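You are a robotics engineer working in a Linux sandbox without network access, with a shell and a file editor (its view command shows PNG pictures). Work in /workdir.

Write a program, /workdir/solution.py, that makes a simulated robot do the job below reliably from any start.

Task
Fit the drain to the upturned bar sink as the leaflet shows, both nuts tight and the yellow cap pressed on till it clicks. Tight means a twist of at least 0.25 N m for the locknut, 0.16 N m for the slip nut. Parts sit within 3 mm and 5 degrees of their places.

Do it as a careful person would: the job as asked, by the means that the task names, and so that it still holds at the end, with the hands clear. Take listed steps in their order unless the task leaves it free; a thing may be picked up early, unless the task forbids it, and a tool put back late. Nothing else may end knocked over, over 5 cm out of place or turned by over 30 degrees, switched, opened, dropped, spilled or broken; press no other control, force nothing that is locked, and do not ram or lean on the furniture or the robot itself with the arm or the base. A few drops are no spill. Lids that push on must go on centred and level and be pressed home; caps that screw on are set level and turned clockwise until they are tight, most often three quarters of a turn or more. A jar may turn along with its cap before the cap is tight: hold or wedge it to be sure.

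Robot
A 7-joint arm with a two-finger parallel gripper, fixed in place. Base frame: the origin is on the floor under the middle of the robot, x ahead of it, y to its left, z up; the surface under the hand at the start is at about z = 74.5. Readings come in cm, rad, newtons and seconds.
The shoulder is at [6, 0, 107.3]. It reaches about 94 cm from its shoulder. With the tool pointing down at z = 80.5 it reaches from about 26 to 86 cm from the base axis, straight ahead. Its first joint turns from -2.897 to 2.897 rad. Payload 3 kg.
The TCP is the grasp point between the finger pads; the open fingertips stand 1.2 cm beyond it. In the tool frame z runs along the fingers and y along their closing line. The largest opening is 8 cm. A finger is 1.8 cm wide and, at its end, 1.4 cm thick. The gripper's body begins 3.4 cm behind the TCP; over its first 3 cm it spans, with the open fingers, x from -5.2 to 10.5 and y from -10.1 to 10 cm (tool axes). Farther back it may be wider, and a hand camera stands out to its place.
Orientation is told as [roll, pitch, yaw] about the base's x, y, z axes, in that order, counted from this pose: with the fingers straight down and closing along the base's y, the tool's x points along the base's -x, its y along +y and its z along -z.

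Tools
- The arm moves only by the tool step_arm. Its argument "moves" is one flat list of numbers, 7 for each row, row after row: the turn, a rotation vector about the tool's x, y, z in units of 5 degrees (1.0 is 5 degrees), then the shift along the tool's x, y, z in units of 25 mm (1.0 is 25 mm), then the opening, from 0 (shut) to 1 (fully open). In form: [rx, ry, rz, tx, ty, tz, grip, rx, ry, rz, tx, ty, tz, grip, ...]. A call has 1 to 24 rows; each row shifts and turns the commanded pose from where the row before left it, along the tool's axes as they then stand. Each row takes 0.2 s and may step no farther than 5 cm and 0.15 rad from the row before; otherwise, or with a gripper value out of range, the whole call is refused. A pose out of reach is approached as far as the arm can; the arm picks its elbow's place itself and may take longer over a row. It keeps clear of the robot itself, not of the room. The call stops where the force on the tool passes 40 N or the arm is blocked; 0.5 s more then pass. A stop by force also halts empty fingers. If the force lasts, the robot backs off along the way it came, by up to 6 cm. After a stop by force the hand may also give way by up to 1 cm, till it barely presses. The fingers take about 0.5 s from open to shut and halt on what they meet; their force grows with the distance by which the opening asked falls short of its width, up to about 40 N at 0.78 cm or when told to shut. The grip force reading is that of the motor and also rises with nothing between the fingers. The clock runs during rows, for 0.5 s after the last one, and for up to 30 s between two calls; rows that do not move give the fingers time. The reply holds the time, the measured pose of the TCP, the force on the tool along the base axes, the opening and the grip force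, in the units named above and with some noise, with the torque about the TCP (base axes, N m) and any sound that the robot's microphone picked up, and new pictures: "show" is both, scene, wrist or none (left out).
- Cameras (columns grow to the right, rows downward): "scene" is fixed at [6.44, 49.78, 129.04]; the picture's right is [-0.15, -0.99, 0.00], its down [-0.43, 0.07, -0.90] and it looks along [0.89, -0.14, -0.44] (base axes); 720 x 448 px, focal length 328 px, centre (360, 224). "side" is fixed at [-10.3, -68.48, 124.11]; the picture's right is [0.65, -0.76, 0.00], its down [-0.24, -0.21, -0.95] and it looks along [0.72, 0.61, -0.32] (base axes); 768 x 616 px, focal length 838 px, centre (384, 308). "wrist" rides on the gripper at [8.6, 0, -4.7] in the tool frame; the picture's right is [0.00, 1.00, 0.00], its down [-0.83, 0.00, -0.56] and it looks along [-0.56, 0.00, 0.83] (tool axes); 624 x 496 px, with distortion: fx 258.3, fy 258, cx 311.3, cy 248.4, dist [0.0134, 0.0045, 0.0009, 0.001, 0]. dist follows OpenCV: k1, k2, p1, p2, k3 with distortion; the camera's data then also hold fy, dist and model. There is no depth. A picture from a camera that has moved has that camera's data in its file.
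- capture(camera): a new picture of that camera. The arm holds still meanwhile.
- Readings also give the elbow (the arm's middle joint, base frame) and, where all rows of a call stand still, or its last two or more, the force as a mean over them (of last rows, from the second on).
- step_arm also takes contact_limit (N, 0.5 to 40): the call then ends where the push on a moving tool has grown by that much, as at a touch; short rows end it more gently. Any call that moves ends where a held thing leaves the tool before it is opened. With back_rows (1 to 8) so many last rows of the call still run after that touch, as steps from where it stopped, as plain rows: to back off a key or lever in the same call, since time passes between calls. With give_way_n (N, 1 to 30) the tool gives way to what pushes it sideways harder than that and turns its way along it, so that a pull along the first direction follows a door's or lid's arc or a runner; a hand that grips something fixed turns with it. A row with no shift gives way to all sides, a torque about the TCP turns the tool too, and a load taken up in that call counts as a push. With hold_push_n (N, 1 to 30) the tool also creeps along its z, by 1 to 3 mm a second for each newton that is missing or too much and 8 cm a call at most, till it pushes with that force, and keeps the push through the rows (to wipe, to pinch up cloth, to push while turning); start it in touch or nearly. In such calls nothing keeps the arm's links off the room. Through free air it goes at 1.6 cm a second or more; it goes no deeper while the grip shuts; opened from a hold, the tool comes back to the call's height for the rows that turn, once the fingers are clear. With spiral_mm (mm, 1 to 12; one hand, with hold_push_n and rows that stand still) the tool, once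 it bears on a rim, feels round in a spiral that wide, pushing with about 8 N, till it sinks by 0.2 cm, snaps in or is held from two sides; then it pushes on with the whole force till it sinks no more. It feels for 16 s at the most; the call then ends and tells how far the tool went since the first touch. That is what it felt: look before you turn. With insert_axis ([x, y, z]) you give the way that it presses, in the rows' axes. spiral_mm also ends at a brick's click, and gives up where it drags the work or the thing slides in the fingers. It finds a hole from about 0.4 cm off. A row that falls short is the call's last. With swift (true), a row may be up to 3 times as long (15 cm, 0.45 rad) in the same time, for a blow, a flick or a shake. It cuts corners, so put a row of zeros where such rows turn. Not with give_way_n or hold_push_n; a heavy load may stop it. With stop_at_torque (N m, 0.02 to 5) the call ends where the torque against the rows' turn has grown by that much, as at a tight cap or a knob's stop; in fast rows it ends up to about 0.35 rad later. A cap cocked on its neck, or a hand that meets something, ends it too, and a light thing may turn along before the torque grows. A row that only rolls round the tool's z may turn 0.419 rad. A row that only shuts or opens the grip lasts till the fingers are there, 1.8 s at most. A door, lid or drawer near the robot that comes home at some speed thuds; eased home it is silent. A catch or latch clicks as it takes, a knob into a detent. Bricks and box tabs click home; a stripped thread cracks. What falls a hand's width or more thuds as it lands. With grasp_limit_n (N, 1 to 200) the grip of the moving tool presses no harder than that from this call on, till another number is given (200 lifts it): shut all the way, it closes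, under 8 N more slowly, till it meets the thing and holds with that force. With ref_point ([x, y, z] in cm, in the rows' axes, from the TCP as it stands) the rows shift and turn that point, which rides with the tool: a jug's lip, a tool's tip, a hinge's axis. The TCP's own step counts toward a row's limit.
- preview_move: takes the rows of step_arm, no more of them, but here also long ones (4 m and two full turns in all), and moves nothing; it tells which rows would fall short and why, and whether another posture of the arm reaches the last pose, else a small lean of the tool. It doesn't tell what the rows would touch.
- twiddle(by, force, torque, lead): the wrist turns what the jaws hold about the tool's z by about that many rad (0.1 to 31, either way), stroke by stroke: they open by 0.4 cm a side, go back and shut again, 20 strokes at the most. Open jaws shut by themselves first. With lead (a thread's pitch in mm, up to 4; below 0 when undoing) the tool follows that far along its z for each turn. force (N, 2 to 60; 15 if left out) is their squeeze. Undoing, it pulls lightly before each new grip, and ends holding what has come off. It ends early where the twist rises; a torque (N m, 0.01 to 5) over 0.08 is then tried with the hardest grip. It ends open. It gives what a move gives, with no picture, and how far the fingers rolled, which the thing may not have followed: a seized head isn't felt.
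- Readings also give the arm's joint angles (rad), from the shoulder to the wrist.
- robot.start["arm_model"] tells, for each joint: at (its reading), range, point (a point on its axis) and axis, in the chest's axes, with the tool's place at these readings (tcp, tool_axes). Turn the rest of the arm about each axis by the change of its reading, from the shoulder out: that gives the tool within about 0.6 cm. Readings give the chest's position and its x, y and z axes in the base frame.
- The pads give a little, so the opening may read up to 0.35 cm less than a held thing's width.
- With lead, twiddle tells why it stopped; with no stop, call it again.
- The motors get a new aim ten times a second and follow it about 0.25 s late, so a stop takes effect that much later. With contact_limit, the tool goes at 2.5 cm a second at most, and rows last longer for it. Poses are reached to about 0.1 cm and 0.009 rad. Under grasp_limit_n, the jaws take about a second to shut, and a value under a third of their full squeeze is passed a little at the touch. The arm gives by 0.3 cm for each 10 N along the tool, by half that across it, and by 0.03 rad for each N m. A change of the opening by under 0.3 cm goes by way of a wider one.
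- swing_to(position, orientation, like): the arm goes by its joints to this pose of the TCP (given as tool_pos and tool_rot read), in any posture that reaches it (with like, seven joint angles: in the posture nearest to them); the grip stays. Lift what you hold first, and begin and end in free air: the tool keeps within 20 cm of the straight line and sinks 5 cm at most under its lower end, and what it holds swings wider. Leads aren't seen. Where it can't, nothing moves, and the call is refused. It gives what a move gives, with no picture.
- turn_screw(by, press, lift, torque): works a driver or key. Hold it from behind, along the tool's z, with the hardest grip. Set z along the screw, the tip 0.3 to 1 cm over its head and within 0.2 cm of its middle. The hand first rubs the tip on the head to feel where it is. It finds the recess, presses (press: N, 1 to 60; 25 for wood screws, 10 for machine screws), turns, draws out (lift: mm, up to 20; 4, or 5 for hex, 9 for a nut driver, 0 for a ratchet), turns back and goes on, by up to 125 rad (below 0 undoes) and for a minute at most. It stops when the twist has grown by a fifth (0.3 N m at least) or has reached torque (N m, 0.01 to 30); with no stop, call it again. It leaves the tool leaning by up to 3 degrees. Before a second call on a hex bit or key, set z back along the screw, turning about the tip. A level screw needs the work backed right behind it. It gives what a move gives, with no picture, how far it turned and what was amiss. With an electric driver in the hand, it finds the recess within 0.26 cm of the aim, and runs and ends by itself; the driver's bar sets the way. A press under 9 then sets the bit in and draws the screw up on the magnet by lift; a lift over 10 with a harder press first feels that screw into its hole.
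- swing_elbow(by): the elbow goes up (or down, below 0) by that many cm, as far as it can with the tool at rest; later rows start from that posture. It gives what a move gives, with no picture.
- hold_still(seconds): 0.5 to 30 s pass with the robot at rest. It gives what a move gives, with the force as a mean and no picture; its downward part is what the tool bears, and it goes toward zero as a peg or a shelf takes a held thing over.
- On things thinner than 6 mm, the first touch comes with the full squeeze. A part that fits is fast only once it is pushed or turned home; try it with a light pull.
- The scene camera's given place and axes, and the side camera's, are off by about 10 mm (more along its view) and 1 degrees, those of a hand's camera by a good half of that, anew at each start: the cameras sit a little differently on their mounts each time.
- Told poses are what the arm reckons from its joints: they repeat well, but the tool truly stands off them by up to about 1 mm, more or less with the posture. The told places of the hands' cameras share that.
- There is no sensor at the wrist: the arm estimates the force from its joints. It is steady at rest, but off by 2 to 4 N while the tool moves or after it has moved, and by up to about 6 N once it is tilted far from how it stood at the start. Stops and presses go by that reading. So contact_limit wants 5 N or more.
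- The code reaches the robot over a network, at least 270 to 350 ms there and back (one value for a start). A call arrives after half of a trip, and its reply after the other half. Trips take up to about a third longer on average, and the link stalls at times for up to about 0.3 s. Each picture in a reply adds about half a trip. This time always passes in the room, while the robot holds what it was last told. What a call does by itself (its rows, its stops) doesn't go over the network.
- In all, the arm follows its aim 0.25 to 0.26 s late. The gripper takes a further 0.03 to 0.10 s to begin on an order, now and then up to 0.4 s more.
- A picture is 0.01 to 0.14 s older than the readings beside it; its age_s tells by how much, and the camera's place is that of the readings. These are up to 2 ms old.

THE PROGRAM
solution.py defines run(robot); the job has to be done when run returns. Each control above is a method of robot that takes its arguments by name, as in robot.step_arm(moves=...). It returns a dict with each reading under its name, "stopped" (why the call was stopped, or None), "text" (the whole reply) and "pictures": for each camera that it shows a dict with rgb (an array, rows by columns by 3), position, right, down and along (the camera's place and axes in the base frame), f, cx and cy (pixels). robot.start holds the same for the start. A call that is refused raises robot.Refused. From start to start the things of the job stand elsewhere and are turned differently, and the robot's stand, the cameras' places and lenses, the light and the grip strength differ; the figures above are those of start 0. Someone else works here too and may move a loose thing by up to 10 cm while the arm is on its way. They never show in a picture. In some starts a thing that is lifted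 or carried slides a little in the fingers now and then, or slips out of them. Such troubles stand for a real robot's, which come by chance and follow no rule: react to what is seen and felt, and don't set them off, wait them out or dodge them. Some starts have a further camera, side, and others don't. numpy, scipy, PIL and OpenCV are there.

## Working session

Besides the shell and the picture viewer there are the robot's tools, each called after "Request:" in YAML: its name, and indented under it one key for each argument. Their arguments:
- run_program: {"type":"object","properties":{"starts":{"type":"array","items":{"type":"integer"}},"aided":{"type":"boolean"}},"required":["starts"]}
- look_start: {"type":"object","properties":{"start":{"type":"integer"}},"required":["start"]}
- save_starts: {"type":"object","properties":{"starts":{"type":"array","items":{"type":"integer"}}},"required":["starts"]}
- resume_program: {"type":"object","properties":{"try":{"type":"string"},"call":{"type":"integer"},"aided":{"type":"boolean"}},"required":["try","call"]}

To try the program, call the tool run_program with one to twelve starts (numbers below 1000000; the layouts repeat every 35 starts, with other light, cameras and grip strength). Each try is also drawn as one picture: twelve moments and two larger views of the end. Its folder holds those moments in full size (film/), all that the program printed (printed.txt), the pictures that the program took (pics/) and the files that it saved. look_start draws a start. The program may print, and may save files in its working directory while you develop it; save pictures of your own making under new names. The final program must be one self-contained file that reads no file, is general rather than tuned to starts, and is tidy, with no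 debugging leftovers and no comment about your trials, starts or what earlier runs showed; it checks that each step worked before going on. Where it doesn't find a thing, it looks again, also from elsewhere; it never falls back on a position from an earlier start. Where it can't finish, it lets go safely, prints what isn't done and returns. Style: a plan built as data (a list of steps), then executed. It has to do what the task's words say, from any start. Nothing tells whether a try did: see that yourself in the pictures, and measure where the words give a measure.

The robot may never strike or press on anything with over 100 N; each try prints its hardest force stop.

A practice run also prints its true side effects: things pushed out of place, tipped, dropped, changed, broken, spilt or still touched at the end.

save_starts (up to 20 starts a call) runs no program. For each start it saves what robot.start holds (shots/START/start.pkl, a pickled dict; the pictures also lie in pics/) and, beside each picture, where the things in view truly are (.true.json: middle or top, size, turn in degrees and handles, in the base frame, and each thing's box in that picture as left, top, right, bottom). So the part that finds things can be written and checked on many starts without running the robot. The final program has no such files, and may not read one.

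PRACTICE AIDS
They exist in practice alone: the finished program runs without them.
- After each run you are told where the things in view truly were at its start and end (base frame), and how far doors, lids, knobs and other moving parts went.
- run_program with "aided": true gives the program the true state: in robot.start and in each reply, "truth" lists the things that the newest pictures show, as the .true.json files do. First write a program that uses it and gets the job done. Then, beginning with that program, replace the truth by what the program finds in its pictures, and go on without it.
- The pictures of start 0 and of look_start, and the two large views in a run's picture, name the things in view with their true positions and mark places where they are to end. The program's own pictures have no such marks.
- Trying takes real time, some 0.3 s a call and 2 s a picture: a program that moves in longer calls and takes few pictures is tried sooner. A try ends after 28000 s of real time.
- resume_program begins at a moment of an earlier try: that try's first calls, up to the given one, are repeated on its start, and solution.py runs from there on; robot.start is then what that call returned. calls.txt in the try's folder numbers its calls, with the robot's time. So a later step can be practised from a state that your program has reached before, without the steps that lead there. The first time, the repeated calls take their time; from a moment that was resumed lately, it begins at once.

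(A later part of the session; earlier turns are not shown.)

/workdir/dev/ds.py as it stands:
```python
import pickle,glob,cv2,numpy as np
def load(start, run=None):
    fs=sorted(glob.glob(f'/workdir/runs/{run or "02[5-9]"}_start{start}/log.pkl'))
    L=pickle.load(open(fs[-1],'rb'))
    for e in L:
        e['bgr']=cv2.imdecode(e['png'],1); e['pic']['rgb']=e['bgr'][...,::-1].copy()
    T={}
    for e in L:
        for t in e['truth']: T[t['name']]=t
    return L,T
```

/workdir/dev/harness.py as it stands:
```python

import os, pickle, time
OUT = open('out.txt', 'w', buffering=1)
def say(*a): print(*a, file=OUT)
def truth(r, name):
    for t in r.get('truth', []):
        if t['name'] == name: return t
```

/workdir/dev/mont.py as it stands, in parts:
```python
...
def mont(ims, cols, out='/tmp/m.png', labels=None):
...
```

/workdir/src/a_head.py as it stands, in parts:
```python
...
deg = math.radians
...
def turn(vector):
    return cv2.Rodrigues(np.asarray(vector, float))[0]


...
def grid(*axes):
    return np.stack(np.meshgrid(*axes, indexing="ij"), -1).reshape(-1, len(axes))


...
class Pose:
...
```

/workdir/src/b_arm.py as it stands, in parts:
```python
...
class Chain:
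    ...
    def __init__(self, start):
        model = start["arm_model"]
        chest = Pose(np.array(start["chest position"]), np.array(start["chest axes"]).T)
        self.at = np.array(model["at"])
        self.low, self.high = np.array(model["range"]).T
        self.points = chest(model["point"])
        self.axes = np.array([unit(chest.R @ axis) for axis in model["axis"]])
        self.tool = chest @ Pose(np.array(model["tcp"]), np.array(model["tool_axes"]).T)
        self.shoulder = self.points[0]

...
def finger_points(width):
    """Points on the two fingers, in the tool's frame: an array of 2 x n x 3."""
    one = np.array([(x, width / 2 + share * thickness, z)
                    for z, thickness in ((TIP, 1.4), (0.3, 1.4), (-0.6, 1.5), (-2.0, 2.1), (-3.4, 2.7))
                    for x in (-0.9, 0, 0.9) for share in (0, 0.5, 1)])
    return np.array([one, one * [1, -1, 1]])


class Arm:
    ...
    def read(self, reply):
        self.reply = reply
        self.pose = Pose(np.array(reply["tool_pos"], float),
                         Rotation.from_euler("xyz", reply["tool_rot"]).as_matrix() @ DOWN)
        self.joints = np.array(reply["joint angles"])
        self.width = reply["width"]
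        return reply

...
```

Request:
run_program:
  starts: [0,1,6]
  aided: true

```text
start 0: the program ran to its end; ended at 187 s after 81 calls; force stops 0; side effects: none; picture: runs/026_start0/film.png
truly, at the start (base frame, cm): rubber gasket middle [59.5, 12.0, 76.6], turned -90.0 degrees; friction ring middle [69.0, 12.0, 76.6], turned -90.0 degrees; flanged washer middle [67.6, -35.8, 76.3], turned 136.0 degrees; tailpiece middle [75.2, -37.3, 79.9], turned 100.0 degrees; locknut middle [46.9, 5.1, 75.0], turned -107.0 degrees; slip nut middle [50.3, -21.1, 75.4], turned -10.0 degrees; test cap middle [59.3, -37.2, 76.5], turned 70.0 degrees
truly, at the end (base frame, cm): rubber gasket middle [59.5, 12.0, 76.6], turned -90.0 degrees; friction ring middle [69.0, 12.0, 76.6], turned -90.0 degrees; flanged washer middle [67.6, -35.8, 76.3], turned 136.0 degrees; tailpiece middle [75.2, -37.3, 79.9], turned 100.0 degrees; locknut middle [46.9, 5.1, 75.0], turned -107.0 degrees; slip nut middle [50.3, -21.1, 75.4], turned -10.0 degrees; test cap middle [59.3, -37.2, 76.5], turned 70.0 degrees; bar sink middle [67.0, -7.0, 82.9], turned -90.0 degrees; sink jig board middle [67.0, -7.0, 75.7], turned -90.0 degrees; drain leaflet middle [93.4, 26.0, 87.8], turned -92.0 degrees

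start 1: the program ran to its end; ended at 191 s after 82 calls; force stops 0; side effects: none; picture: runs/026_start1/film.png
truly, at the start (base frame, cm): rubber gasket middle [33.6, 57.6, 76.6], turned -45.0 degrees; friction ring middle [40.3, 64.3, 76.6], turned -45.0 degrees; flanged washer middle [63.6, 19.6, 76.3], turned -101.0 degrees; tailpiece middle [81.2, 25.0, 76.2], turned -139.0 degrees; locknut middle [24.9, 72.4, 75.0], turned -176.0 degrees; slip nut middle [45.1, 32.0, 75.4], turned -36.0 degrees; test cap middle [72.9, 47.2, 76.5], turned -88.0 degrees; bar sink middle [52.3, 49.5, 82.9], turned -45.0 degrees; sink jig board middle [52.3, 49.5, 75.7], turned -45.0 degrees
truly, at the end (base frame, cm): rubber gasket middle [33.6, 57.6, 76.6], turned -45.0 degrees; friction ring middle [40.3, 64.3, 76.6], turned -45.0 degrees; flanged washer middle [63.6, 19.6, 76.3], turned -101.0 degrees; tailpiece middle [81.2, 25.0, 76.2], turned -139.0 degrees; locknut middle [24.9, 72.4, 75.0], turned -176.0 degrees; slip nut middle [45.1, 32.0, 75.4], turned -36.0 degrees; test cap middle [72.9, 47.2, 76.5], turned -88.0 degrees; bar sink middle [52.3, 49.5, 82.9], turned -45.0 degrees; sink jig board middle [52.3, 49.5, 75.7], turned -45.0 degrees; drain leaflet middle [49.7, 91.5, 87.8], turned -42.0 degrees; leg socket middle [26.9, 55.2, 42.7], turned -45.0 degrees; leg socket middle [20.9, 61.2, 42.7], turned -45.0 degrees

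start 6: the program ran to its end; ended at 153 s after 76 calls; force stops 0; side effects: none; picture: runs/026_start6/film.png
truly, at the start (base frame, cm): rubber gasket middle [37.1, 61.2, 76.6], turned -45.0 degrees; friction ring middle [43.8, 67.9, 76.6], turned -45.0 degrees; flanged washer middle [56.9, 32.2, 76.0], turned -114.0 degrees; tailpiece middle [62.3, 28.6, 79.9], turned 148.0 degrees; locknut middle [26.8, 44.1, 75.0], turned -113.0 degrees; slip nut middle [86.8, 37.0, 76.0], turned 38.0 degrees; test cap middle [78.6, 27.2, 75.3], turned 122.0 degrees
truly, at the end (base frame, cm): rubber gasket middle [37.1, 61.2, 76.6], turned -45.0 degrees; friction ring middle [43.8, 67.9, 76.6], turned -45.0 degrees; flanged washer middle [56.9, 32.2, 76.0], turned -114.0 degrees; tailpiece middle [62.3, 28.6, 79.9], turned 148.0 degrees; locknut middle [26.8, 44.1, 75.0], turned -113.0 degrees; slip nut middle [86.8, 37.0, 76.0], turned 38.0 degrees; test cap middle [78.6, 27.2, 75.3], turned 122.0 degrees; bar sink middle [55.9, 53.0, 82.9], turned -45.0 degrees; sink jig board middle [55.9, 53.0, 75.7], turned -45.0 degrees; drain leaflet middle [52.5, 94.8, 87.8], turned -47.0 degrees
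```

```bash
cd /workdir; grep -hv ERR runs/026_start*/out.txt | cut -c1-400
python3 - <<'E'
import sys; sys.path.insert(0,'/workdir/dev')
import cv2; from mont import mont; from ds import load
L,T=load(6); print(T.get('drain leaflet'),T.get('sink jig board'),T.get('bar sink'),sep='\n')
mont([cv2.resize(e['bgr'],None,fx=.42,fy=.42,interpolation=cv2.INTER_AREA) for e in L],7,labels=[e['tag'] for e in L])
E
```

```text
no view calib
no view calib
no view calib
{'name': 'drain leaflet', 'centre': [52.5, 94.8, 87.8], 'size': [42.0, 19.3, 26.5], 'yaw': -47.0, 'tilt': 0, 'foot_top_z': [74.5, 101.0]}
{'name': 'sink jig board', 'centre': [55.9, 53.0, 75.7], 'size': [62.0, 27.0, 2.4], 'yaw': -45.0, 'tilt': 0, 'foot_top_z': [74.5, 76.9]}
{'name': 'bar sink', 'centre': [55.9, 53.0, 82.9], 'size': [24.0, 24.0, 14.4], 'yaw': -45.0, 'tilt': 0, 'foot_top_z': [75.7, 90.1]}
```

View /tmp/m.png

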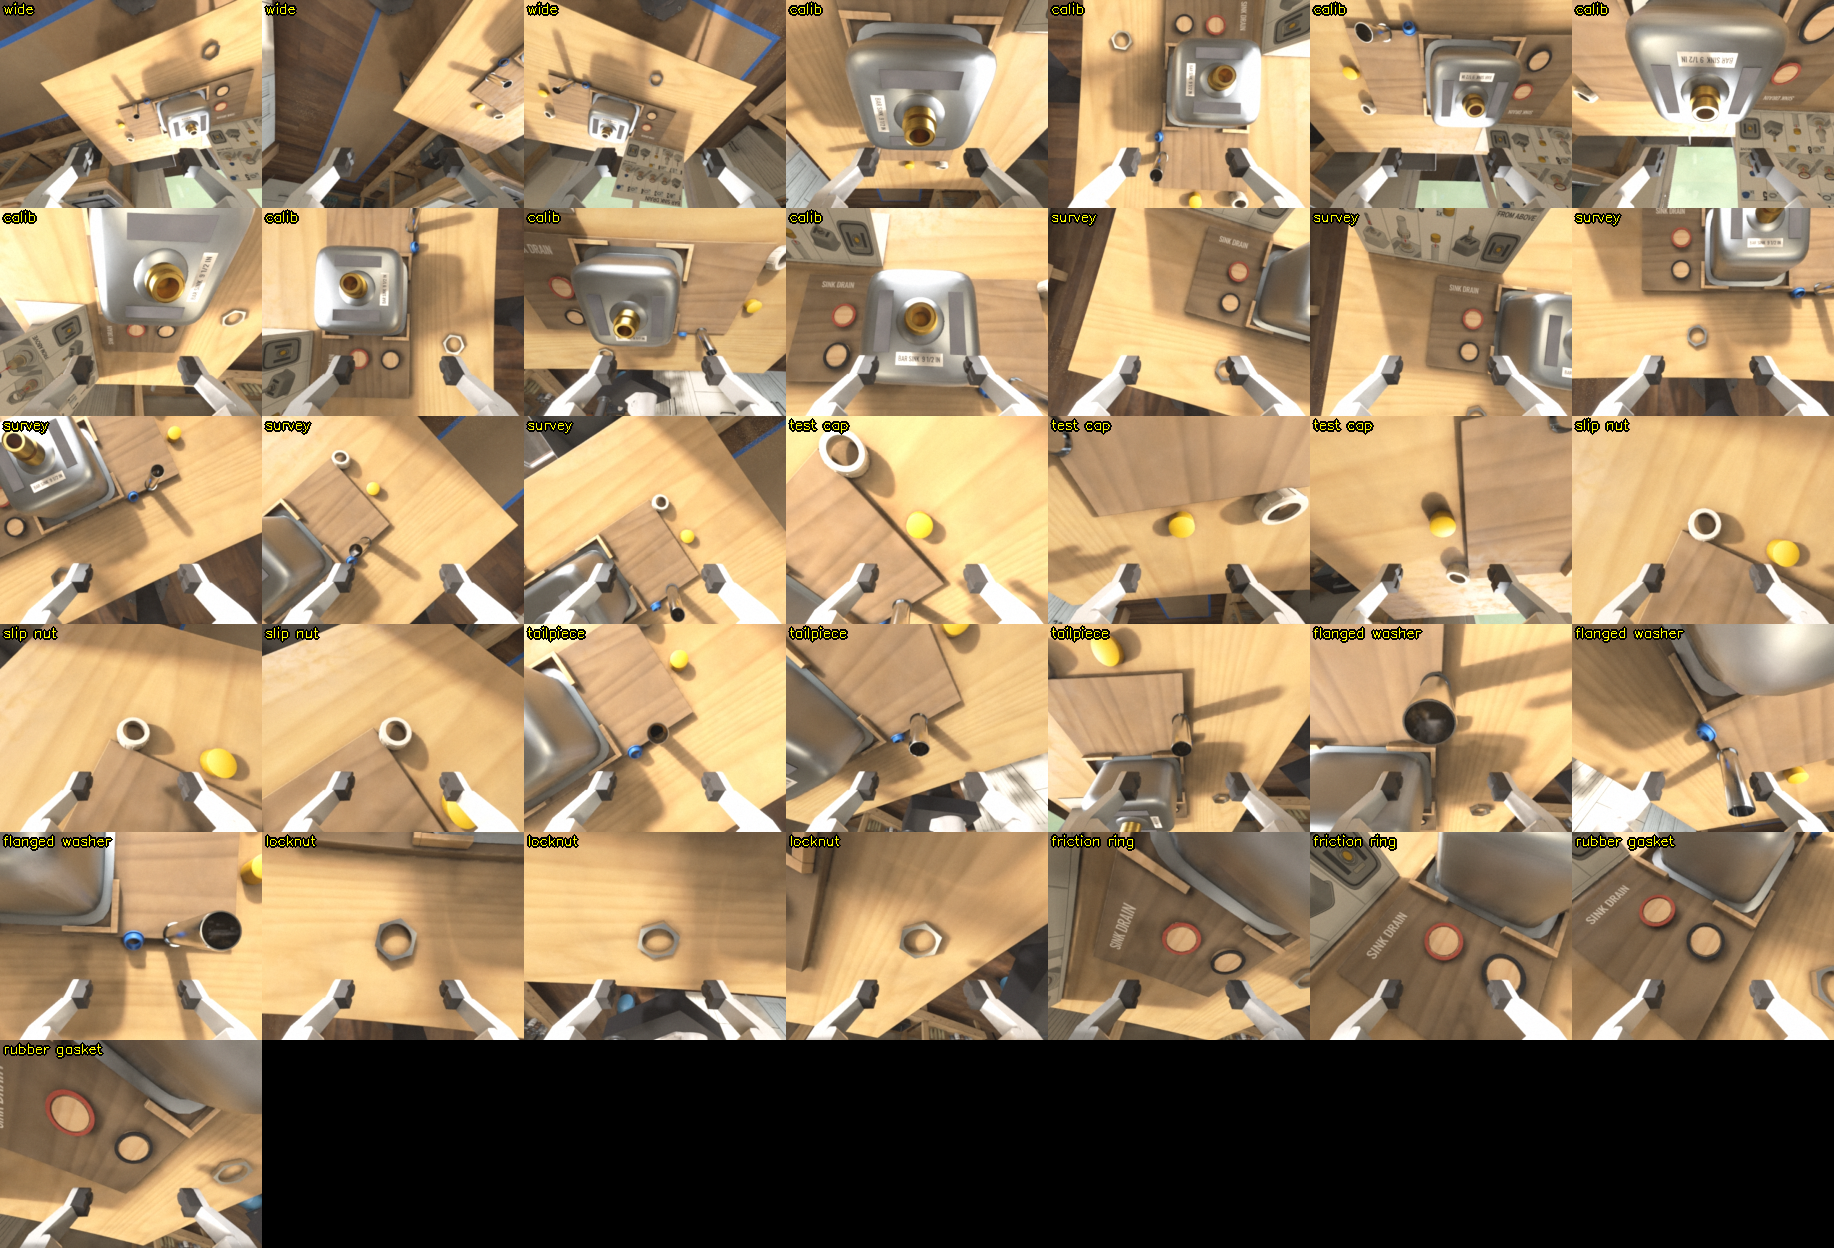

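Request:
run_program:
  starts: [2,3,4,5,8,9,12,13,14,16,18,20]
  aided: true

```text
start 2: the program ran to its end; ended at 174 s after 82 calls; force stops 0; side effects: none; picture: runs/027_start2/film.png
truly, at the start (base frame, cm): rubber gasket middle [37.1, 61.2, 76.6], turned -45.0 degrees; friction ring middle [43.8, 67.9, 76.6], turned -45.0 degrees; flanged washer middle [71.6, 42.6, 76.3], turned -10.0 degrees; tailpiece middle [75.2, 35.8, 79.9], turned -45.0 degrees; locknut middle [30.1, 51.8, 75.0], turned 38.0 degrees; slip nut middle [82.9, 31.0, 75.4], turned 138.0 degrees; test cap middle [73.2, 21.6, 75.3], turned 140.0 degrees; bar sink middle [55.9, 53.0, 82.9], turned -45.0 degrees
truly, at the end (base frame, cm): rubber gasket middle [37.1, 61.2, 76.6], turned -45.0 degrees; friction ring middle [43.8, 67.9, 76.6], turned -45.0 degrees; flanged washer middle [71.6, 42.6, 76.3], turned -10.0 degrees; tailpiece middle [75.2, 35.8, 79.9], turned -45.0 degrees; locknut middle [30.1, 51.8, 75.0], turned 38.0 degrees; slip nut middle [82.9, 31.0, 75.4], turned 138.0 degrees; test cap middle [73.2, 21.6, 75.3], turned 140.0 degrees; bar sink middle [55.9, 53.0, 82.9], turned -45.0 degrees; sink jig board middle [55.9, 53.0, 75.7], turned -45.0 degrees; drain leaflet middle [48.6, 97.4, 87.8], turned -42.0 degrees

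start 3: the program ran to its end; ended at 132 s after 73 calls; force stops 0; side effects: none; picture: runs/027_start3/film.png
truly, at the start (base frame, cm): rubber gasket middle [33.6, 57.6, 76.6], turned -45.0 degrees; friction ring middle [40.3, 64.3, 76.6], turned -45.0 degrees; flanged washer middle [64.1, 36.3, 76.3], turned 137.0 degrees; tailpiece middle [59.2, 19.6, 78.7], turned 25.0 degrees; locknut middle [28.9, 70.2, 76.2], turned 41.0 degrees; slip nut middle [81.4, 40.9, 76.2], turned 107.0 degrees; test cap middle [69.1, 27.9, 76.5], turned 93.0 degrees; bar sink middle [52.3, 49.5, 82.9], turned -45.0 degrees
truly, at the end (base frame, cm): rubber gasket middle [33.6, 57.6, 76.6], turned -45.0 degrees; friction ring middle [40.3, 64.3, 76.6], turned -45.0 degrees; flanged washer middle [64.1, 36.3, 76.3], turned 137.0 degrees; tailpiece middle [59.2, 19.6, 78.7], turned 25.0 degrees; locknut middle [28.9, 70.2, 76.2], turned 41.0 degrees; slip nut middle [81.4, 40.9, 76.2], turned 107.0 degrees; test cap middle [69.1, 27.9, 76.5], turned 93.0 degrees; bar sink middle [52.3, 49.5, 82.9], turned -45.0 degrees; sink jig board middle [52.3, 49.5, 75.7], turned -45.0 degrees; drawer jig board middle [50.6, 47.7, 54.8], turned -45.0 degrees; drain leaflet middle [50.5, 90.6, 87.8], turned -46.0 degrees; leg socket middle [26.9, 55.2, 42.7], turned -45.0 degrees; leg socket middle [20.9, 61.2, 42.7], turned -45.0 degrees

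start 4: the program ran to its end; ended at 157 s after 77 calls; force stops 0; side effects: none; picture: runs/027_start4/film.png
truly, at the start (base frame, cm): rubber gasket middle [59.5, 22.0, 76.6], turned -90.0 degrees; friction ring middle [69.0, 22.0, 76.6], turned -90.0 degrees; flanged washer middle [74.7, -20.2, 76.3], turned 165.0 degrees; tailpiece middle [68.3, -30.3, 78.7], turned 147.0 degrees; locknut middle [76.7, 23.5, 76.2], turned -1.0 degrees; slip nut middle [78.8, -28.0, 76.4], turned 165.0 degrees; test cap middle [60.5, -27.0, 76.5], turned 24.0 degrees; bar sink middle [67.0, 3.0, 82.9], turned -90.0 degrees
truly, at the end (base frame, cm): rubber gasket middle [59.5, 22.0, 76.6], turned -90.0 degrees; friction ring middle [69.0, 22.0, 76.6], turned -90.0 degrees; flanged washer middle [74.7, -20.2, 76.3], turned 165.0 degrees; tailpiece middle [68.3, -30.3, 78.7], turned 147.0 degrees; locknut middle [76.7, 23.5, 76.2], turned -1.0 degrees; slip nut middle [78.8, -28.0, 76.3], turned 165.0 degrees; test cap middle [60.5, -27.0, 76.5], turned 24.0 degrees; bar sink middle [66.9, 3.1, 82.9], turned -90.0 degrees; sink jig board middle [67.0, 3.0, 75.7], turned -90.0 degrees; drain leaflet middle [94.0, 38.5, 87.8], turned -88.0 degrees

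start 5: the program ran to its end; ended at 158 s after 77 calls; force stops 0; side effects: none; picture: runs/027_start5/film.png
truly, at the start (base frame, cm): rubber gasket middle [64.5, 27.0, 76.6], turned -90.0 degrees; friction ring middle [74.0, 27.0, 76.6], turned -90.0 degrees; flanged washer middle [81.4, -15.4, 76.3], turned 165.0 degrees; tailpiece middle [58.7, -25.0, 78.7], turned -125.0 degrees; locknut middle [74.5, 38.0, 76.2], turned -106.0 degrees; slip nut middle [54.3, 5.5, 75.4], turned 11.0 degrees; test cap middle [78.8, -23.7, 76.2], turned -131.0 degrees; bar sink middle [72.0, 8.0, 82.9], turned -90.0 degrees
truly, at the end (base frame, cm): rubber gasket middle [64.5, 27.0, 76.6], turned -90.0 degrees; friction ring middle [74.0, 27.0, 76.6], turned -90.0 degrees; flanged washer middle [81.4, -15.4, 76.3], turned 165.0 degrees; tailpiece middle [58.7, -25.0, 78.7], turned -125.0 degrees; locknut middle [74.5, 38.0, 76.2], turned -106.0 degrees; slip nut middle [54.3, 5.5, 75.4], turned 11.0 degrees; test cap middle [78.8, -23.7, 76.2], turned -131.0 degrees; bar sink middle [72.0, 8.0, 82.9], turned -90.0 degrees; sink jig board middle [72.0, 8.0, 75.7], turned -90.0 degrees; drain leaflet middle [98.9, 37.6, 87.8], turned -87.0 degrees

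start 8: the program ran to its end; ended at 130 s after 69 calls; force stops 0; side effects: none; picture: runs/027_start8/film.png
truly, at the start (base frame, cm): rubber gasket middle [37.1, 61.2, 76.6], turned -45.0 degrees; friction ring middle [43.8, 67.9, 76.6], turned -45.0 degrees; flanged washer middle [76.9, 32.7, 76.3], turned 62.0 degrees; tailpiece middle [85.0, 41.3, 79.9], turned -172.0 degrees; locknut middle [32.8, 72.7, 76.2], turned 145.0 degrees; slip nut middle [76.9, 50.8, 76.6], turned 38.0 degrees; test cap middle [65.3, 40.3, 76.5], turned 145.0 degrees
truly, at the end (base frame, cm): rubber gasket middle [37.1, 61.2, 76.6], turned -45.0 degrees; friction ring middle [43.8, 67.9, 76.6], turned -45.0 degrees; flanged washer middle [76.9, 32.7, 76.3], turned 62.0 degrees; tailpiece middle [85.0, 41.3, 79.9], turned -172.0 degrees; locknut middle [32.8, 72.7, 76.2], turned 145.0 degrees; slip nut middle [76.9, 50.8, 76.6], turned 38.0 degrees; test cap middle [65.3, 40.3, 76.5], turned 145.0 degrees; bar sink middle [55.9, 53.0, 82.9], turned -45.0 degrees; sink jig board middle [55.9, 53.0, 75.7], turned -45.0 degrees; drain leaflet middle [54.4, 92.2, 87.8], turned -43.0 degrees; leg socket middle [30.4, 58.7, 42.7], turned -45.0 degrees; leg socket middle [24.4, 64.7, 42.7], turned -45.0 degrees

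start 9: the program ran to its end; ended at 164 s after 79 calls; force stops 0; side effects: none; picture: runs/027_start9/film.png
truly, at the start (base frame, cm): rubber gasket middle [37.1, 54.1, 76.6], turned -45.0 degrees; friction ring middle [43.8, 60.8, 76.6], turned -45.0 degrees; flanged washer middle [60.5, 15.8, 75.1], turned -38.0 degrees; tailpiece middle [72.5, 24.9, 79.9], turned 48.0 degrees; locknut middle [35.1, 69.3, 76.2], turned 180.0 degrees; slip nut middle [73.3, 13.7, 75.4], turned 160.0 degrees; test cap middle [78.2, 39.3, 76.5], turned -96.0 degrees; bar sink middle [55.9, 46.0, 82.9], turned -45.0 degrees
truly, at the end (base frame, cm): rubber gasket middle [37.1, 54.1, 76.6], turned -45.0 degrees; friction ring middle [43.8, 60.8, 76.6], turned -45.0 degrees; flanged washer middle [60.5, 15.8, 75.1], turned -38.0 degrees; tailpiece middle [72.5, 24.9, 79.9], turned 48.0 degrees; locknut middle [35.1, 69.3, 76.2], turned 180.0 degrees; slip nut middle [65.5, 8.3, 75.4], turned 160.0 degrees; test cap middle [78.2, 39.3, 76.5], turned -96.0 degrees; bar sink middle [55.9, 46.0, 82.9], turned -45.0 degrees; sink jig board middle [55.9, 46.0, 75.7], turned -45.0 degrees; drain leaflet middle [53.5, 83.7, 87.8], turned -45.0 degrees; leg socket middle [30.4, 51.6, 42.7], turned -45.0 degrees; leg socket middle [24.4, 57.6, 42.7], turned -45.0 degrees

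start 12: the program ran to its end; ended at 162 s after 78 calls; force stops 0; side effects: none; picture: runs/027_start12/film.png
truly, at the start (base frame, cm): rubber gasket middle [59.5, 12.0, 76.6], turned -90.0 degrees; friction ring middle [69.0, 12.0, 76.6], turned -90.0 degrees; flanged washer middle [52.8, -23.9, 75.9], turned -100.0 degrees; tailpiece middle [73.8, -25.4, 79.9], turned -111.0 degrees; locknut middle [63.6, 29.6, 75.0], turned 70.0 degrees; slip nut middle [49.4, -14.4, 75.4], turned 146.0 degrees; test cap middle [53.4, -37.2, 76.1], turned 86.0 degrees
truly, at the end (base frame, cm): rubber gasket middle [59.5, 12.0, 76.6], turned -90.0 degrees; friction ring middle [69.0, 12.0, 76.6], turned -90.0 degrees; flanged washer middle [52.8, -23.9, 75.9], turned -100.0 degrees; tailpiece middle [73.8, -25.4, 79.9], turned -111.0 degrees; locknut middle [63.6, 29.6, 75.0], turned 70.0 degrees; slip nut middle [49.4, -14.4, 75.4], turned 146.0 degrees; test cap middle [53.4, -37.2, 76.1], turned 86.0 degrees; bar sink middle [67.0, -7.0, 82.9], turned -90.0 degrees; sink jig board middle [67.0, -7.0, 75.7], turned -90.0 degrees; drain leaflet middle [93.1, 29.0, 87.8], turned -94.0 degrees

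start 13: the program ran to its end; ended at 169 s after 78 calls; force stops 0; side effects: none; picture: runs/027_start13/film.png
truly, at the start (base frame, cm): rubber gasket middle [59.5, 17.0, 76.6], turned -90.0 degrees; friction ring middle [69.0, 17.0, 76.6], turned -90.0 degrees; flanged washer middle [52.0, -24.4, 75.7], turned 81.0 degrees; tailpiece middle [61.2, -28.4, 79.9], turned -23.0 degrees; locknut middle [69.3, 28.4, 76.2], turned 65.0 degrees; slip nut middle [75.3, -21.5, 76.6], turned -167.0 degrees; test cap middle [70.0, -35.5, 75.3], turned -168.0 degrees
truly, at the end (base frame, cm): rubber gasket middle [59.5, 17.0, 76.6], turned -90.0 degrees; friction ring middle [69.0, 17.0, 76.6], turned -90.0 degrees; flanged washer middle [52.0, -24.4, 75.7], turned 81.0 degrees; tailpiece middle [61.2, -28.4, 79.9], turned -23.0 degrees; locknut middle [69.3, 28.4, 76.2], turned 65.0 degrees; test cap middle [70.0, -35.5, 75.3], turned -168.0 degrees; bar sink middle [67.0, -2.0, 82.9], turned -90.0 degrees; sink jig board middle [67.0, -2.0, 75.7], turned -90.0 degrees; drain leaflet middle [93.9, 32.5, 87.8], turned -85.0 degrees

start 14: the program ran to its end; ended at 145 s after 73 calls; force stops 0; side effects: none; picture: runs/027_start14/film.png
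truly, at the start (base frame, cm): rubber gasket middle [59.5, 12.0, 76.6], turned -90.0 degrees; friction ring middle [69.0, 12.0, 76.6], turned -90.0 degrees; flanged washer middle [44.4, -18.6, 75.1], turned 63.0 degrees; tailpiece middle [80.3, -27.6, 79.9], turned 92.0 degrees; locknut middle [58.4, 26.4, 75.7], turned 160.0 degrees; slip nut middle [61.8, -38.5, 76.4], turned -79.0 degrees; test cap middle [74.6, -39.7, 76.0], turned 165.0 degrees
truly, at the end (base frame, cm): rubber gasket middle [59.5, 12.0, 76.6], turned -90.0 degrees; friction ring middle [69.0, 12.0, 76.6], turned -90.0 degrees; flanged washer middle [44.4, -18.6, 75.1], turned 63.0 degrees; tailpiece middle [80.3, -27.6, 79.9], turned 92.0 degrees; locknut middle [58.4, 26.4, 75.7], turned 160.0 degrees; slip nut middle [61.8, -38.5, 76.4], turned -79.0 degrees; test cap middle [74.6, -39.7, 76.0], turned 165.0 degrees; bar sink middle [67.0, -7.0, 82.9], turned -90.0 degrees; sink jig board middle [67.0, -7.0, 75.7], turned -90.0 degrees; drain leaflet middle [94.7, 29.7, 87.8], turned -91.0 degrees

start 16: the program ran to its end; ended at 160 s after 76 calls; force stops 0; side effects: none; picture: runs/027_start16/film.png
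truly, at the start (base frame, cm): rubber gasket middle [19.4, 71.8, 76.6], turned -45.0 degrees; flanged washer middle [44.2, 39.8, 76.3], turned 66.0 degrees; tailpiece middle [48.9, 51.8, 79.9], turned -134.0 degrees; locknut middle [13.1, 52.9, 75.0], turned -60.0 degrees; slip nut middle [32.8, 44.1, 75.4], turned -64.0 degrees; test cap middle [67.5, 48.2, 76.3], turned -143.0 degrees
truly, at the end (base frame, cm): rubber gasket middle [19.4, 71.8, 76.6], turned -45.0 degrees; friction ring middle [26.2, 78.5, 76.6], turned -45.0 degrees; flanged washer middle [44.2, 39.8, 76.3], turned 66.0 degrees; tailpiece middle [48.9, 51.8, 79.9], turned -134.0 degrees; locknut middle [13.1, 52.9, 75.0], turned -60.0 degrees; slip nut middle [32.8, 44.1, 75.4], turned -64.0 degrees; test cap middle [67.5, 48.2, 76.3], turned -143.0 degrees; bar sink middle [38.2, 63.6, 82.9], turned -45.0 degrees; sink jig board middle [38.2, 63.6, 75.7], turned -45.0 degrees; drain leaflet middle [34.6, 104.2, 87.8], turned -41.0 degrees

start 18: the program ran to its end; ended at 165 s after 79 calls; force stops 0; side effects: none; picture: runs/027_start18/film.png
truly, at the start (base frame, cm): rubber gasket middle [33.6, 57.6, 76.6], turned -45.0 degrees; friction ring middle [40.3, 64.3, 76.6], turned -45.0 degrees; flanged washer middle [57.7, 15.2, 75.1], turned 168.0 degrees; tailpiece middle [64.1, 30.0, 79.9], turned -135.0 degrees; locknut middle [46.0, 71.6, 76.2], turned 96.0 degrees; slip nut middle [56.3, 24.9, 76.2], turned 0.0 degrees; test cap middle [73.9, 43.3, 76.5], turned 117.0 degrees
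truly, at the end (base frame, cm): rubber gasket middle [33.6, 57.6, 76.6], turned -45.0 degrees; friction ring middle [40.3, 64.3, 76.6], turned -45.0 degrees; flanged washer middle [57.7, 15.2, 75.1], turned 168.0 degrees; tailpiece middle [64.1, 30.0, 79.9], turned -135.0 degrees; locknut middle [46.0, 71.6, 76.2], turned 96.0 degrees; slip nut middle [56.3, 24.9, 76.2], turned 0.0 degrees; test cap middle [73.9, 43.3, 76.5], turned 117.0 degrees; bar sink middle [52.3, 49.5, 82.9], turned -45.0 degrees; sink jig board middle [52.3, 49.5, 75.7], turned -45.0 degrees; drain leaflet middle [49.6, 91.9, 87.8], turned -47.0 degrees; leg socket middle [26.9, 55.2, 42.7], turned -45.0 degrees; leg socket middle [20.9, 61.2, 42.7], turned -45.0 degrees

start 20: the program ran to its end; ended at 69 s after 40 calls; force stops 0; side effects: none; picture: runs/027_start20/film.png
truly, at the start (base frame, cm): rubber gasket middle [33.6, 64.7, 76.6], turned -45.0 degrees; friction ring middle [40.3, 71.4, 76.6], turned -45.0 degrees; flanged washer middle [70.4, 28.9, 75.7], turned -124.0 degrees; tailpiece middle [33.3, 49.4, 78.7], turned 29.0 degrees; locknut middle [24.6, 75.3, 75.8], turned 57.0 degrees; slip nut middle [55.4, 31.3, 76.0], turned -20.0 degrees; test cap middle [82.9, 43.7, 76.2], turned 67.0 degrees; bar sink middle [52.3, 56.6, 82.9], turned -45.0 degrees
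truly, at the end (base frame, cm): rubber gasket middle [33.6, 64.7, 76.6], turned -45.0 degrees; friction ring middle [40.3, 71.4, 76.6], turned -45.0 degrees; flanged washer middle [70.4, 28.9, 75.7], turned -124.0 degrees; tailpiece middle [33.3, 49.4, 78.7], turned 29.0 degrees; locknut middle [24.6, 75.3, 75.8], turned 57.0 degrees; slip nut middle [55.4, 31.3, 76.0], turned -20.0 degrees; test cap middle [82.9, 43.7, 76.2], turned 67.0 degrees; bar sink middle [52.3, 56.7, 82.9], turned -45.0 degrees; sink jig board middle [52.3, 56.6, 75.7], turned -45.0 degrees
```

Request:
run_program:
  starts: [22,26,28,29,30,31,32,33]
  aided: true

```text
start 22: the program ran to its end; ended at 145 s after 74 calls; force stops 0; side effects: none; picture: runs/028_start22/film.png
truly, at the start (base frame, cm): rubber gasket middle [33.6, 57.6, 76.6], turned -45.0 degrees; friction ring middle [40.3, 64.3, 76.6], turned -45.0 degrees; flanged washer middle [46.7, 28.3, 75.1], turned -18.0 degrees; tailpiece middle [58.1, 33.4, 79.9], turned 58.0 degrees; locknut middle [22.8, 62.7, 76.1], turned -161.0 degrees; slip nut middle [40.7, 37.1, 75.4], turned 17.0 degrees; test cap middle [63.9, 38.3, 76.5], turned 95.0 degrees
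truly, at the end (base frame, cm): rubber gasket middle [33.6, 57.6, 76.6], turned -45.0 degrees; friction ring middle [40.3, 64.3, 76.6], turned -45.0 degrees; flanged washer middle [46.7, 28.3, 75.1], turned -18.0 degrees; tailpiece middle [58.1, 33.4, 79.9], turned 58.0 degrees; locknut middle [22.8, 62.7, 76.1], turned -161.0 degrees; slip nut middle [40.7, 37.1, 75.4], turned 17.0 degrees; test cap middle [63.9, 38.3, 76.5], turned 95.0 degrees; bar sink middle [52.3, 49.5, 82.9], turned -45.0 degrees; sink jig board middle [52.3, 49.5, 75.7], turned -45.0 degrees; drain leaflet middle [47.4, 91.4, 87.8], turned -42.0 degrees

start 26: the program ran to its end; ended at 167 s after 78 calls; force stops 0; side effects: none; picture: runs/028_start26/film.png
truly, at the start (base frame, cm): rubber gasket middle [59.5, 27.0, 76.6], turned -90.0 degrees; friction ring middle [69.0, 27.0, 76.6], turned -90.0 degrees; flanged washer middle [68.8, -23.6, 75.9], turned -17.0 degrees; tailpiece middle [49.0, -2.2, 78.7], turned 74.0 degrees; locknut middle [68.9, 46.0, 75.0], turned -78.0 degrees; slip nut middle [65.1, -11.2, 76.6], turned -64.0 degrees; test cap middle [51.4, -16.8, 75.3], turned 67.0 degrees
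truly, at the end (base frame, cm): rubber gasket middle [59.5, 27.0, 76.6], turned -90.0 degrees; friction ring middle [69.0, 27.0, 76.6], turned -90.0 degrees; flanged washer middle [68.8, -23.6, 75.9], turned -17.0 degrees; tailpiece middle [49.0, -2.2, 78.7], turned 74.0 degrees; locknut middle [68.9, 46.0, 75.0], turned -78.0 degrees; slip nut middle [65.1, -11.2, 76.6], turned -64.0 degrees; test cap middle [51.4, -16.8, 75.3], turned 67.0 degrees; bar sink middle [67.0, 8.0, 82.9], turned -90.0 degrees; sink jig board middle [67.0, 8.0, 75.7], turned -90.0 degrees; drain leaflet middle [93.0, 40.9, 87.8], turned -88.0 degrees

start 28: the program ran to its end; ended at 148 s after 75 calls; force stops 0; side effects: none; picture: runs/028_start28/film.png
truly, at the start (base frame, cm): rubber gasket middle [59.5, 27.0, 76.6], turned -90.0 degrees; friction ring middle [69.0, 27.0, 76.6], turned -90.0 degrees; flanged washer middle [43.7, 7.0, 75.1], turned 103.0 degrees; tailpiece middle [65.9, -7.9, 79.9], turned -109.0 degrees; locknut middle [43.1, 23.3, 75.0], turned -1.0 degrees; slip nut middle [60.9, -24.2, 76.2], turned -15.0 degrees; test cap middle [65.2, -16.6, 76.5], turned -35.0 degrees; bar sink middle [67.0, 8.0, 82.9], turned -90.0 degrees
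truly, at the end (base frame, cm): rubber gasket middle [59.5, 27.0, 76.6], turned -90.0 degrees; friction ring middle [69.0, 27.0, 76.6], turned -90.0 degrees; flanged washer middle [43.7, 7.0, 75.1], turned 103.0 degrees; tailpiece middle [65.9, -7.9, 79.9], turned -109.0 degrees; locknut middle [43.1, 23.3, 75.0], turned -1.0 degrees; slip nut middle [60.9, -24.2, 76.2], turned -15.0 degrees; test cap middle [65.2, -16.6, 76.5], turned -35.0 degrees; bar sink middle [67.0, 8.0, 82.9], turned -90.0 degrees; sink jig board middle [67.0, 8.0, 75.7], turned -90.0 degrees; drain leaflet middle [93.1, 38.2, 87.8], turned -92.0 degrees

start 29: the program ran to its end; ended at 164 s after 79 calls; force stops 0; side effects: none; picture: runs/028_start29/film.png
truly, at the start (base frame, cm): rubber gasket middle [54.5, 7.0, 76.6], turned -90.0 degrees; friction ring middle [64.0, 7.0, 76.6], turned -90.0 degrees; flanged washer middle [75.4, -38.6, 76.3], turned -85.0 degrees; tailpiece middle [74.1, -27.7, 79.9], turned 158.0 degrees; locknut middle [65.8, 19.6, 76.0], turned -12.0 degrees; slip nut middle [48.6, -38.8, 76.6], turned -52.0 degrees; test cap middle [47.1, -31.0, 76.0], turned 5.0 degrees; bar sink middle [62.0, -12.0, 82.9], turned -90.0 degrees
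truly, at the end (base frame, cm): rubber gasket middle [54.5, 7.0, 76.6], turned -90.0 degrees; friction ring middle [64.0, 7.0, 76.6], turned -90.0 degrees; flanged washer middle [75.4, -38.6, 76.3], turned -85.0 degrees; tailpiece middle [74.1, -27.7, 79.9], turned 158.0 degrees; locknut middle [65.8, 19.6, 76.0], turned -12.0 degrees; slip nut middle [48.6, -38.8, 76.6], turned -52.0 degrees; test cap middle [47.1, -31.0, 76.0], turned 5.0 degrees; bar sink middle [62.0, -12.0, 82.9], turned -90.0 degrees; sink jig board middle [62.0, -12.0, 75.7], turned -90.0 degrees; drain leaflet middle [89.5, 11.2, 87.8], turned -89.0 degrees

start 30: the program ran to its end; ended at 148 s after 76 calls; force stops 0; side effects: none; picture: runs/028_start30/film.png
truly, at the start (base frame, cm): rubber gasket middle [44.2, 54.1, 76.6], turned -45.0 degrees; friction ring middle [50.9, 60.8, 76.6], turned -45.0 degrees; flanged washer middle [80.4, 18.9, 76.0], turned -137.0 degrees; tailpiece middle [86.4, 41.3, 79.9], turned 101.0 degrees; locknut middle [33.6, 55.9, 76.2], turned 74.0 degrees; slip nut middle [80.5, 33.7, 76.6], turned -113.0 degrees; test cap middle [56.6, 29.1, 75.3], turned -22.0 degrees
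truly, at the end (base frame, cm): rubber gasket middle [44.2, 54.1, 76.6], turned -45.0 degrees; friction ring middle [50.9, 60.8, 76.6], turned -45.0 degrees; flanged washer middle [80.4, 18.9, 76.0], turned -137.0 degrees; tailpiece middle [86.4, 41.3, 79.9], turned 101.0 degrees; locknut middle [33.6, 55.9, 76.2], turned 74.0 degrees; slip nut middle [80.5, 33.7, 76.6], turned -113.0 degrees; test cap middle [56.6, 29.1, 75.3], turned -22.0 degrees; bar sink middle [62.9, 46.0, 82.9], turned -45.0 degrees; sink jig board middle [62.9, 46.0, 75.7], turned -45.0 degrees; drain leaflet middle [56.8, 88.8, 87.8], turned -42.0 degrees; leg socket middle [37.5, 51.6, 42.7], turned -45.0 degrees; leg socket middle [31.5, 57.6, 42.7], turned -45.0 degrees

start 31: the program ran to its end; ended at 160 s after 79 calls; force stops 0; side effects: none; picture: runs/028_start31/film.png
truly, at the start (base frame, cm): rubber gasket middle [54.5, 27.0, 76.6], turned -90.0 degrees; friction ring middle [64.0, 27.0, 76.6], turned -90.0 degrees; flanged washer middle [40.6, 7.7, 75.1], turned 154.0 degrees; tailpiece middle [40.9, -9.0, 76.2], turned 93.0 degrees; locknut middle [56.1, 38.4, 76.2], turned 37.0 degrees; slip nut middle [49.3, -18.3, 76.6], turned -144.0 degrees; test cap middle [73.7, -14.0, 76.5], turned 28.0 degrees; bar sink middle [62.0, 8.0, 82.9], turned -90.0 degrees; sink jig board middle [62.0, 8.0, 75.7], turned -90.0 degrees
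truly, at the end (base frame, cm): rubber gasket middle [54.5, 27.0, 76.6], turned -90.0 degrees; friction ring middle [64.0, 27.0, 76.6], turned -90.0 degrees; flanged washer middle [40.6, 7.7, 75.1], turned 154.0 degrees; tailpiece middle [40.9, -9.0, 76.2], turned 93.0 degrees; locknut middle [56.1, 38.4, 76.2], turned 37.0 degrees; slip nut middle [49.3, -18.3, 76.6], turned -144.0 degrees; test cap middle [73.7, -14.0, 76.5], turned 28.0 degrees; bar sink middle [62.0, 8.0, 82.9], turned -90.0 degrees; sink jig board middle [62.0, 8.0, 75.7], turned -90.0 degrees; drain leaflet middle [88.7, 38.0, 87.8], turned -87.0 degrees

start 32: the program ran to its end; ended at 179 s after 79 calls; force stops 0; side effects: none; picture: runs/028_start32/film.png
truly, at the start (base frame, cm): rubber gasket middle [54.5, 22.0, 76.6], turned -90.0 degrees; friction ring middle [64.0, 22.0, 76.6], turned -90.0 degrees; flanged washer middle [50.0, -26.6, 76.3], turned -85.0 degrees; tailpiece middle [45.4, -7.5, 78.7], turned 94.0 degrees; locknut middle [63.2, 33.8, 76.2], turned 97.0 degrees; slip nut middle [44.3, 4.9, 75.4], turned 83.0 degrees; test cap middle [44.6, -14.2, 75.3], turned 118.0 degrees; bar sink middle [62.0, 3.0, 82.9], turned -90.0 degrees
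truly, at the end (base frame, cm): rubber gasket middle [54.5, 22.0, 76.6], turned -90.0 degrees; friction ring middle [64.0, 22.0, 76.6], turned -90.0 degrees; flanged washer middle [50.0, -26.6, 76.3], turned -85.0 degrees; tailpiece middle [45.4, -7.5, 78.7], turned 94.0 degrees; locknut middle [63.2, 33.8, 76.2], turned 97.0 degrees; slip nut middle [44.3, 4.9, 75.4], turned 83.0 degrees; test cap middle [44.6, -14.2, 75.3], turned 118.0 degrees; bar sink middle [62.0, 3.0, 82.9], turned -90.0 degrees; sink jig board middle [62.0, 3.0, 75.7], turned -90.0 degrees; drawer jig board middle [59.5, 3.0, 54.8], turned -90.0 degrees; drain leaflet middle [88.8, 37.9, 87.8], turned -93.0 degrees; leg socket middle [48.0, 25.0, 42.7], turned -90.0 degrees

start 33: the program ran to its end; ended at 153 s after 76 calls; force stops 0; side effects: none; picture: runs/028_start33/film.png
truly, at the start (base frame, cm): rubber gasket middle [30.1, 61.2, 76.6], turned -45.0 degrees; friction ring middle [36.8, 67.9, 76.6], turned -45.0 degrees; flanged washer middle [64.3, 36.7, 76.3], turned -33.0 degrees; tailpiece middle [72.1, 46.3, 79.9], turned 102.0 degrees; locknut middle [26.4, 73.9, 76.2], turned -130.0 degrees; slip nut middle [72.8, 30.7, 76.1], turned 86.0 degrees; test cap middle [69.6, 23.2, 75.3], turned -57.0 degrees
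truly, at the end (base frame, cm): rubber gasket middle [30.1, 61.2, 76.6], turned -45.0 degrees; friction ring middle [36.8, 67.9, 76.6], turned -45.0 degrees; flanged washer middle [64.3, 36.7, 76.3], turned -33.0 degrees; tailpiece middle [72.1, 46.3, 79.9], turned 102.0 degrees; locknut middle [26.4, 73.9, 76.2], turned -130.0 degrees; slip nut middle [72.8, 30.7, 76.1], turned 86.0 degrees; test cap middle [69.6, 23.2, 75.3], turned -57.0 degrees; bar sink middle [48.8, 53.0, 82.9], turned -45.0 degrees; sink jig board middle [48.8, 53.0, 75.7], turned -45.0 degrees; drain leaflet middle [48.5, 91.7, 87.8], turned -46.0 degrees
```

```bash
cd /workdir; grep -v ERR runs/02[78]_start*/out.txt | grep -v 'no view calib' | cut -c1-300; du -sh runs; df -h . | tail -1
```

```text
runs/027_start18/out.txt:short chest axes: [[1.0, 0.0, 0.0], [0.0, 1.0, 0.0], [0.0, 0.0, 1.0]] [56.7 22.9 84.5] [73.63 43.59 93.85] [0.38 0.39 0.01 2.21 0.56 0.56 1.28] [ 0.656  1.274 -0.374  0.386  0.358  1.499  1.785]
runs/027_start20/out.txt:SETBACK the arm was stopped: stopped in row 6: the arm was blocked (forearm on something outside); the commanded pose is now the measured one
runs/027_start8/out.txt:no view slip nut
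runs/027_start8/out.txt:no view slip nut
runs/027_start8/out.txt:no view slip nut
runs/028_start29/out.txt:short chest axes: [[1.0, 0.0, 0.0], [0.0, 1.0, 0.0], [0.0, 0.0, 1.0]] [ 71.  -43.1  82.1] [ 73.75 -39.72  83.98] [-0.76  1.15  0.02  1.01  0.95  1.19  1.11] [-0.691  1.325  0.298  0.539 -0.01   1.401 -1.911]
1.8G	runs
/dev/vda        252G  3.4G   78G   5% /
```

```bash
cd /workdir
cat > src/d_view.py <<'E'

# ---------------------------------------------------------------- pictures

BINS = 12                                # directions in which edges are told apart


def camera_pose(picture):
    axes = np.array([picture["right"], picture["down"], picture["along"]], float).T
    return Pose(np.array(picture["position"], float), Rotation.from_matrix(axes).as_matrix())


def sample(image, pixels):
    """The image's values at fractional pixels (column, row), of any shape."""
    flat = pixels.reshape(-1, 2).astype(np.float32)
    padded = np.zeros((-(-len(flat) // 4096) * 4096, 2), np.float32)
    padded[:len(flat)] = flat
    values = cv2.remap(image, padded.reshape(-1, 4096, 2), None, cv2.INTER_LINEAR, borderMode=cv2.BORDER_REPLICATE)
    return values.reshape(len(padded), -1)[:len(flat)].reshape(pixels.shape[:-1] + image.shape[2:])


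class View:
    """A picture of the wrist camera, with its lens, its place and its edges."""

    def __init__(self, picture, tool, width, trim):
        self.picture, self.tool, self.trim = picture, tool, trim
        self.told = camera_pose(picture)
        self.rgb = np.ascontiguousarray(picture["rgb"])
        self.size = np.array(self.rgb.shape[1::-1])
        tones = np.sqrt(self.rgb.astype(np.float32) + 8)
        r, g, b = cv2.split(cv2.GaussianBlur(tones, (0, 0), 0.8))
        self.tones = cv2.merge([(r + g + b) / 3, 1.2 * (r - g), 1.2 * (g - b)])
        free = np.full(self.rgb.shape[:2], 1, np.uint8)
        for finger in finger_points(width):
            outline = cv2.convexHull(self.project(tool(finger)).astype(np.int32))
            cv2.fillConvexPoly(free, outline, 0)
        free[[0, -1]] = free[:, [0, -1]] = 0
        self.free = cv2.erode(free, np.ones((7, 7), np.uint8)).astype(bool)
        self.maps = {}

    @property
    def eye(self):
        return self.told @ Pose(self.trim[:3], turn(self.trim[3:6]))

    def project(self, points):
        eye, lens = self.eye, self.picture
        local = (points - eye.p) @ eye.R
        depth = np.maximum(local[..., 2], 0.3)
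        x, y = np.clip(local[..., 0] / depth, -3, 3), np.clip(local[..., 1] / depth, -3, 3)
        k1, k2, p1, p2, k3 = lens["dist"]
        r2 = x * x + y * y
        radial = 1 + r2 * (k1 + r2 * (k2 + r2 * k3))
        u = x * radial + 2 * p1 * x * y + p2 * (r2 + 2 * x * x)
        v = y * radial + p1 * (r2 + 2 * y * y) + 2 * p2 * x * y
        return np.stack([lens["f"] * u + lens["cx"], lens["fy"] * v + lens["cy"]], -1)

    def cells(self, pixels):
        """Row and column indices of pixels, held inside the picture."""
        whole = np.clip(np.rint(pixels), 0, self.size - 1).astype(int)
        return whole[..., 1], whole[..., 0]

    def edges(self, slack):
        """For each direction: how clear an edge there is within slack pixels, 0 to 1."""
        if slack not in self.maps:
            gx, gy = (cv2.Sobel(self.tones, cv2.CV_32F, *order, scale=1 / 8) for order in ((1, 0), (0, 1)))
            xx, xy, yy = (gx * gx).sum(2), (gx * gy).sum(2), (gy * gy).sum(2)
            strength = np.sqrt(np.hypot(xx - yy, 2 * xy))
            clear = strength ** 2 / (strength ** 2 + 0.12 ** 2)
            doubled = np.arctan2(2 * xy, xx - yy)
            disc = cv2.getStructuringElement(cv2.MORPH_ELLIPSE, (2 * slack + 1,) * 2)
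            layers = []
            for k in range(BINS):
                layer = clear * np.maximum(np.cos(doubled - math.tau * k / BINS), 0) ** 3
                layer = cv2.GaussianBlur(cv2.dilate(layer, disc), (0, 0), 0.4 + 0.6 * slack)
                layers.append(layer - 0.6 * cv2.blur(layer, (31, 31)))
            self.maps[slack] = np.array(layers, np.float16)
        return self.maps[slack]

E
cat > dev/vis.py <<'E'
import sys,os; sys.path.insert(0,'/workdir/dev')
import glob
for f in sorted(glob.glob('/workdir/src/[a-z]_*.py')): exec(compile(open(f).read(),f,'exec'))
from ds import load; from mont import mont
STARTS=[0,1,2,3,4,5,6,8,9,12,13,14,16,18,20,22,26,28,29,30,31,32,33]
def views(L,tag,trim): return [View(e['pic'],Pose(*e['tool']),e['width'],trim) for e in L if e['tag']==tag]
def jig_of(T):
    t=T['rubber gasket']; R=turn(Z*deg(t['yaw']+90)); c=(np.array(t['centre'])-R@[-7.5,19,0]+np.array(T['friction ring']['centre'])-R@[2,19,0])/2
    if 'bar sink' in T: c=(c+T['bar sink']['centre'])/2
    return Pose(np.array([c[0],c[1],0]),R)
def rect(v,frame,z,half,res):
    g=grid(np.arange(-half,half,res),np.arange(-half,half,res)); n=int(round(len(g)**.5))
    return sample(v.rgb,v.project(frame(np.c_[g,np.full(len(g),z)])).reshape(n,n,2))[...,::-1].copy()
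E
python3 - <<'E'
exec(open('/workdir/dev/vis.py').read())
L,T=load(6); V=views(L,'calib',np.zeros(6)); J=jig_of(T)
ims=[rect(V[i],J,86.1,12.5,0.05) for i in (1,7)]
for im in ims:
    for k in range(0,500,20): cv2.line(im,(k+10,0),(k+10,8 if (k-240)%100 else 18),(0,0,255)); cv2.line(im,(0,k+10),(8 if (k-240)%100 else 18,k+10),(0,0,255))
v=V[0]; c=v.project(J([0,0,88.5])).astype(int); x=v.rgb[c[1]-70:c[1]+70,c[0]-70:c[0]+70,::-1]
ims.append(cv2.resize(x,(500,500),interpolation=cv2.INTER_CUBIC))
mont(ims,3)
E
```

```text
(no output)
```

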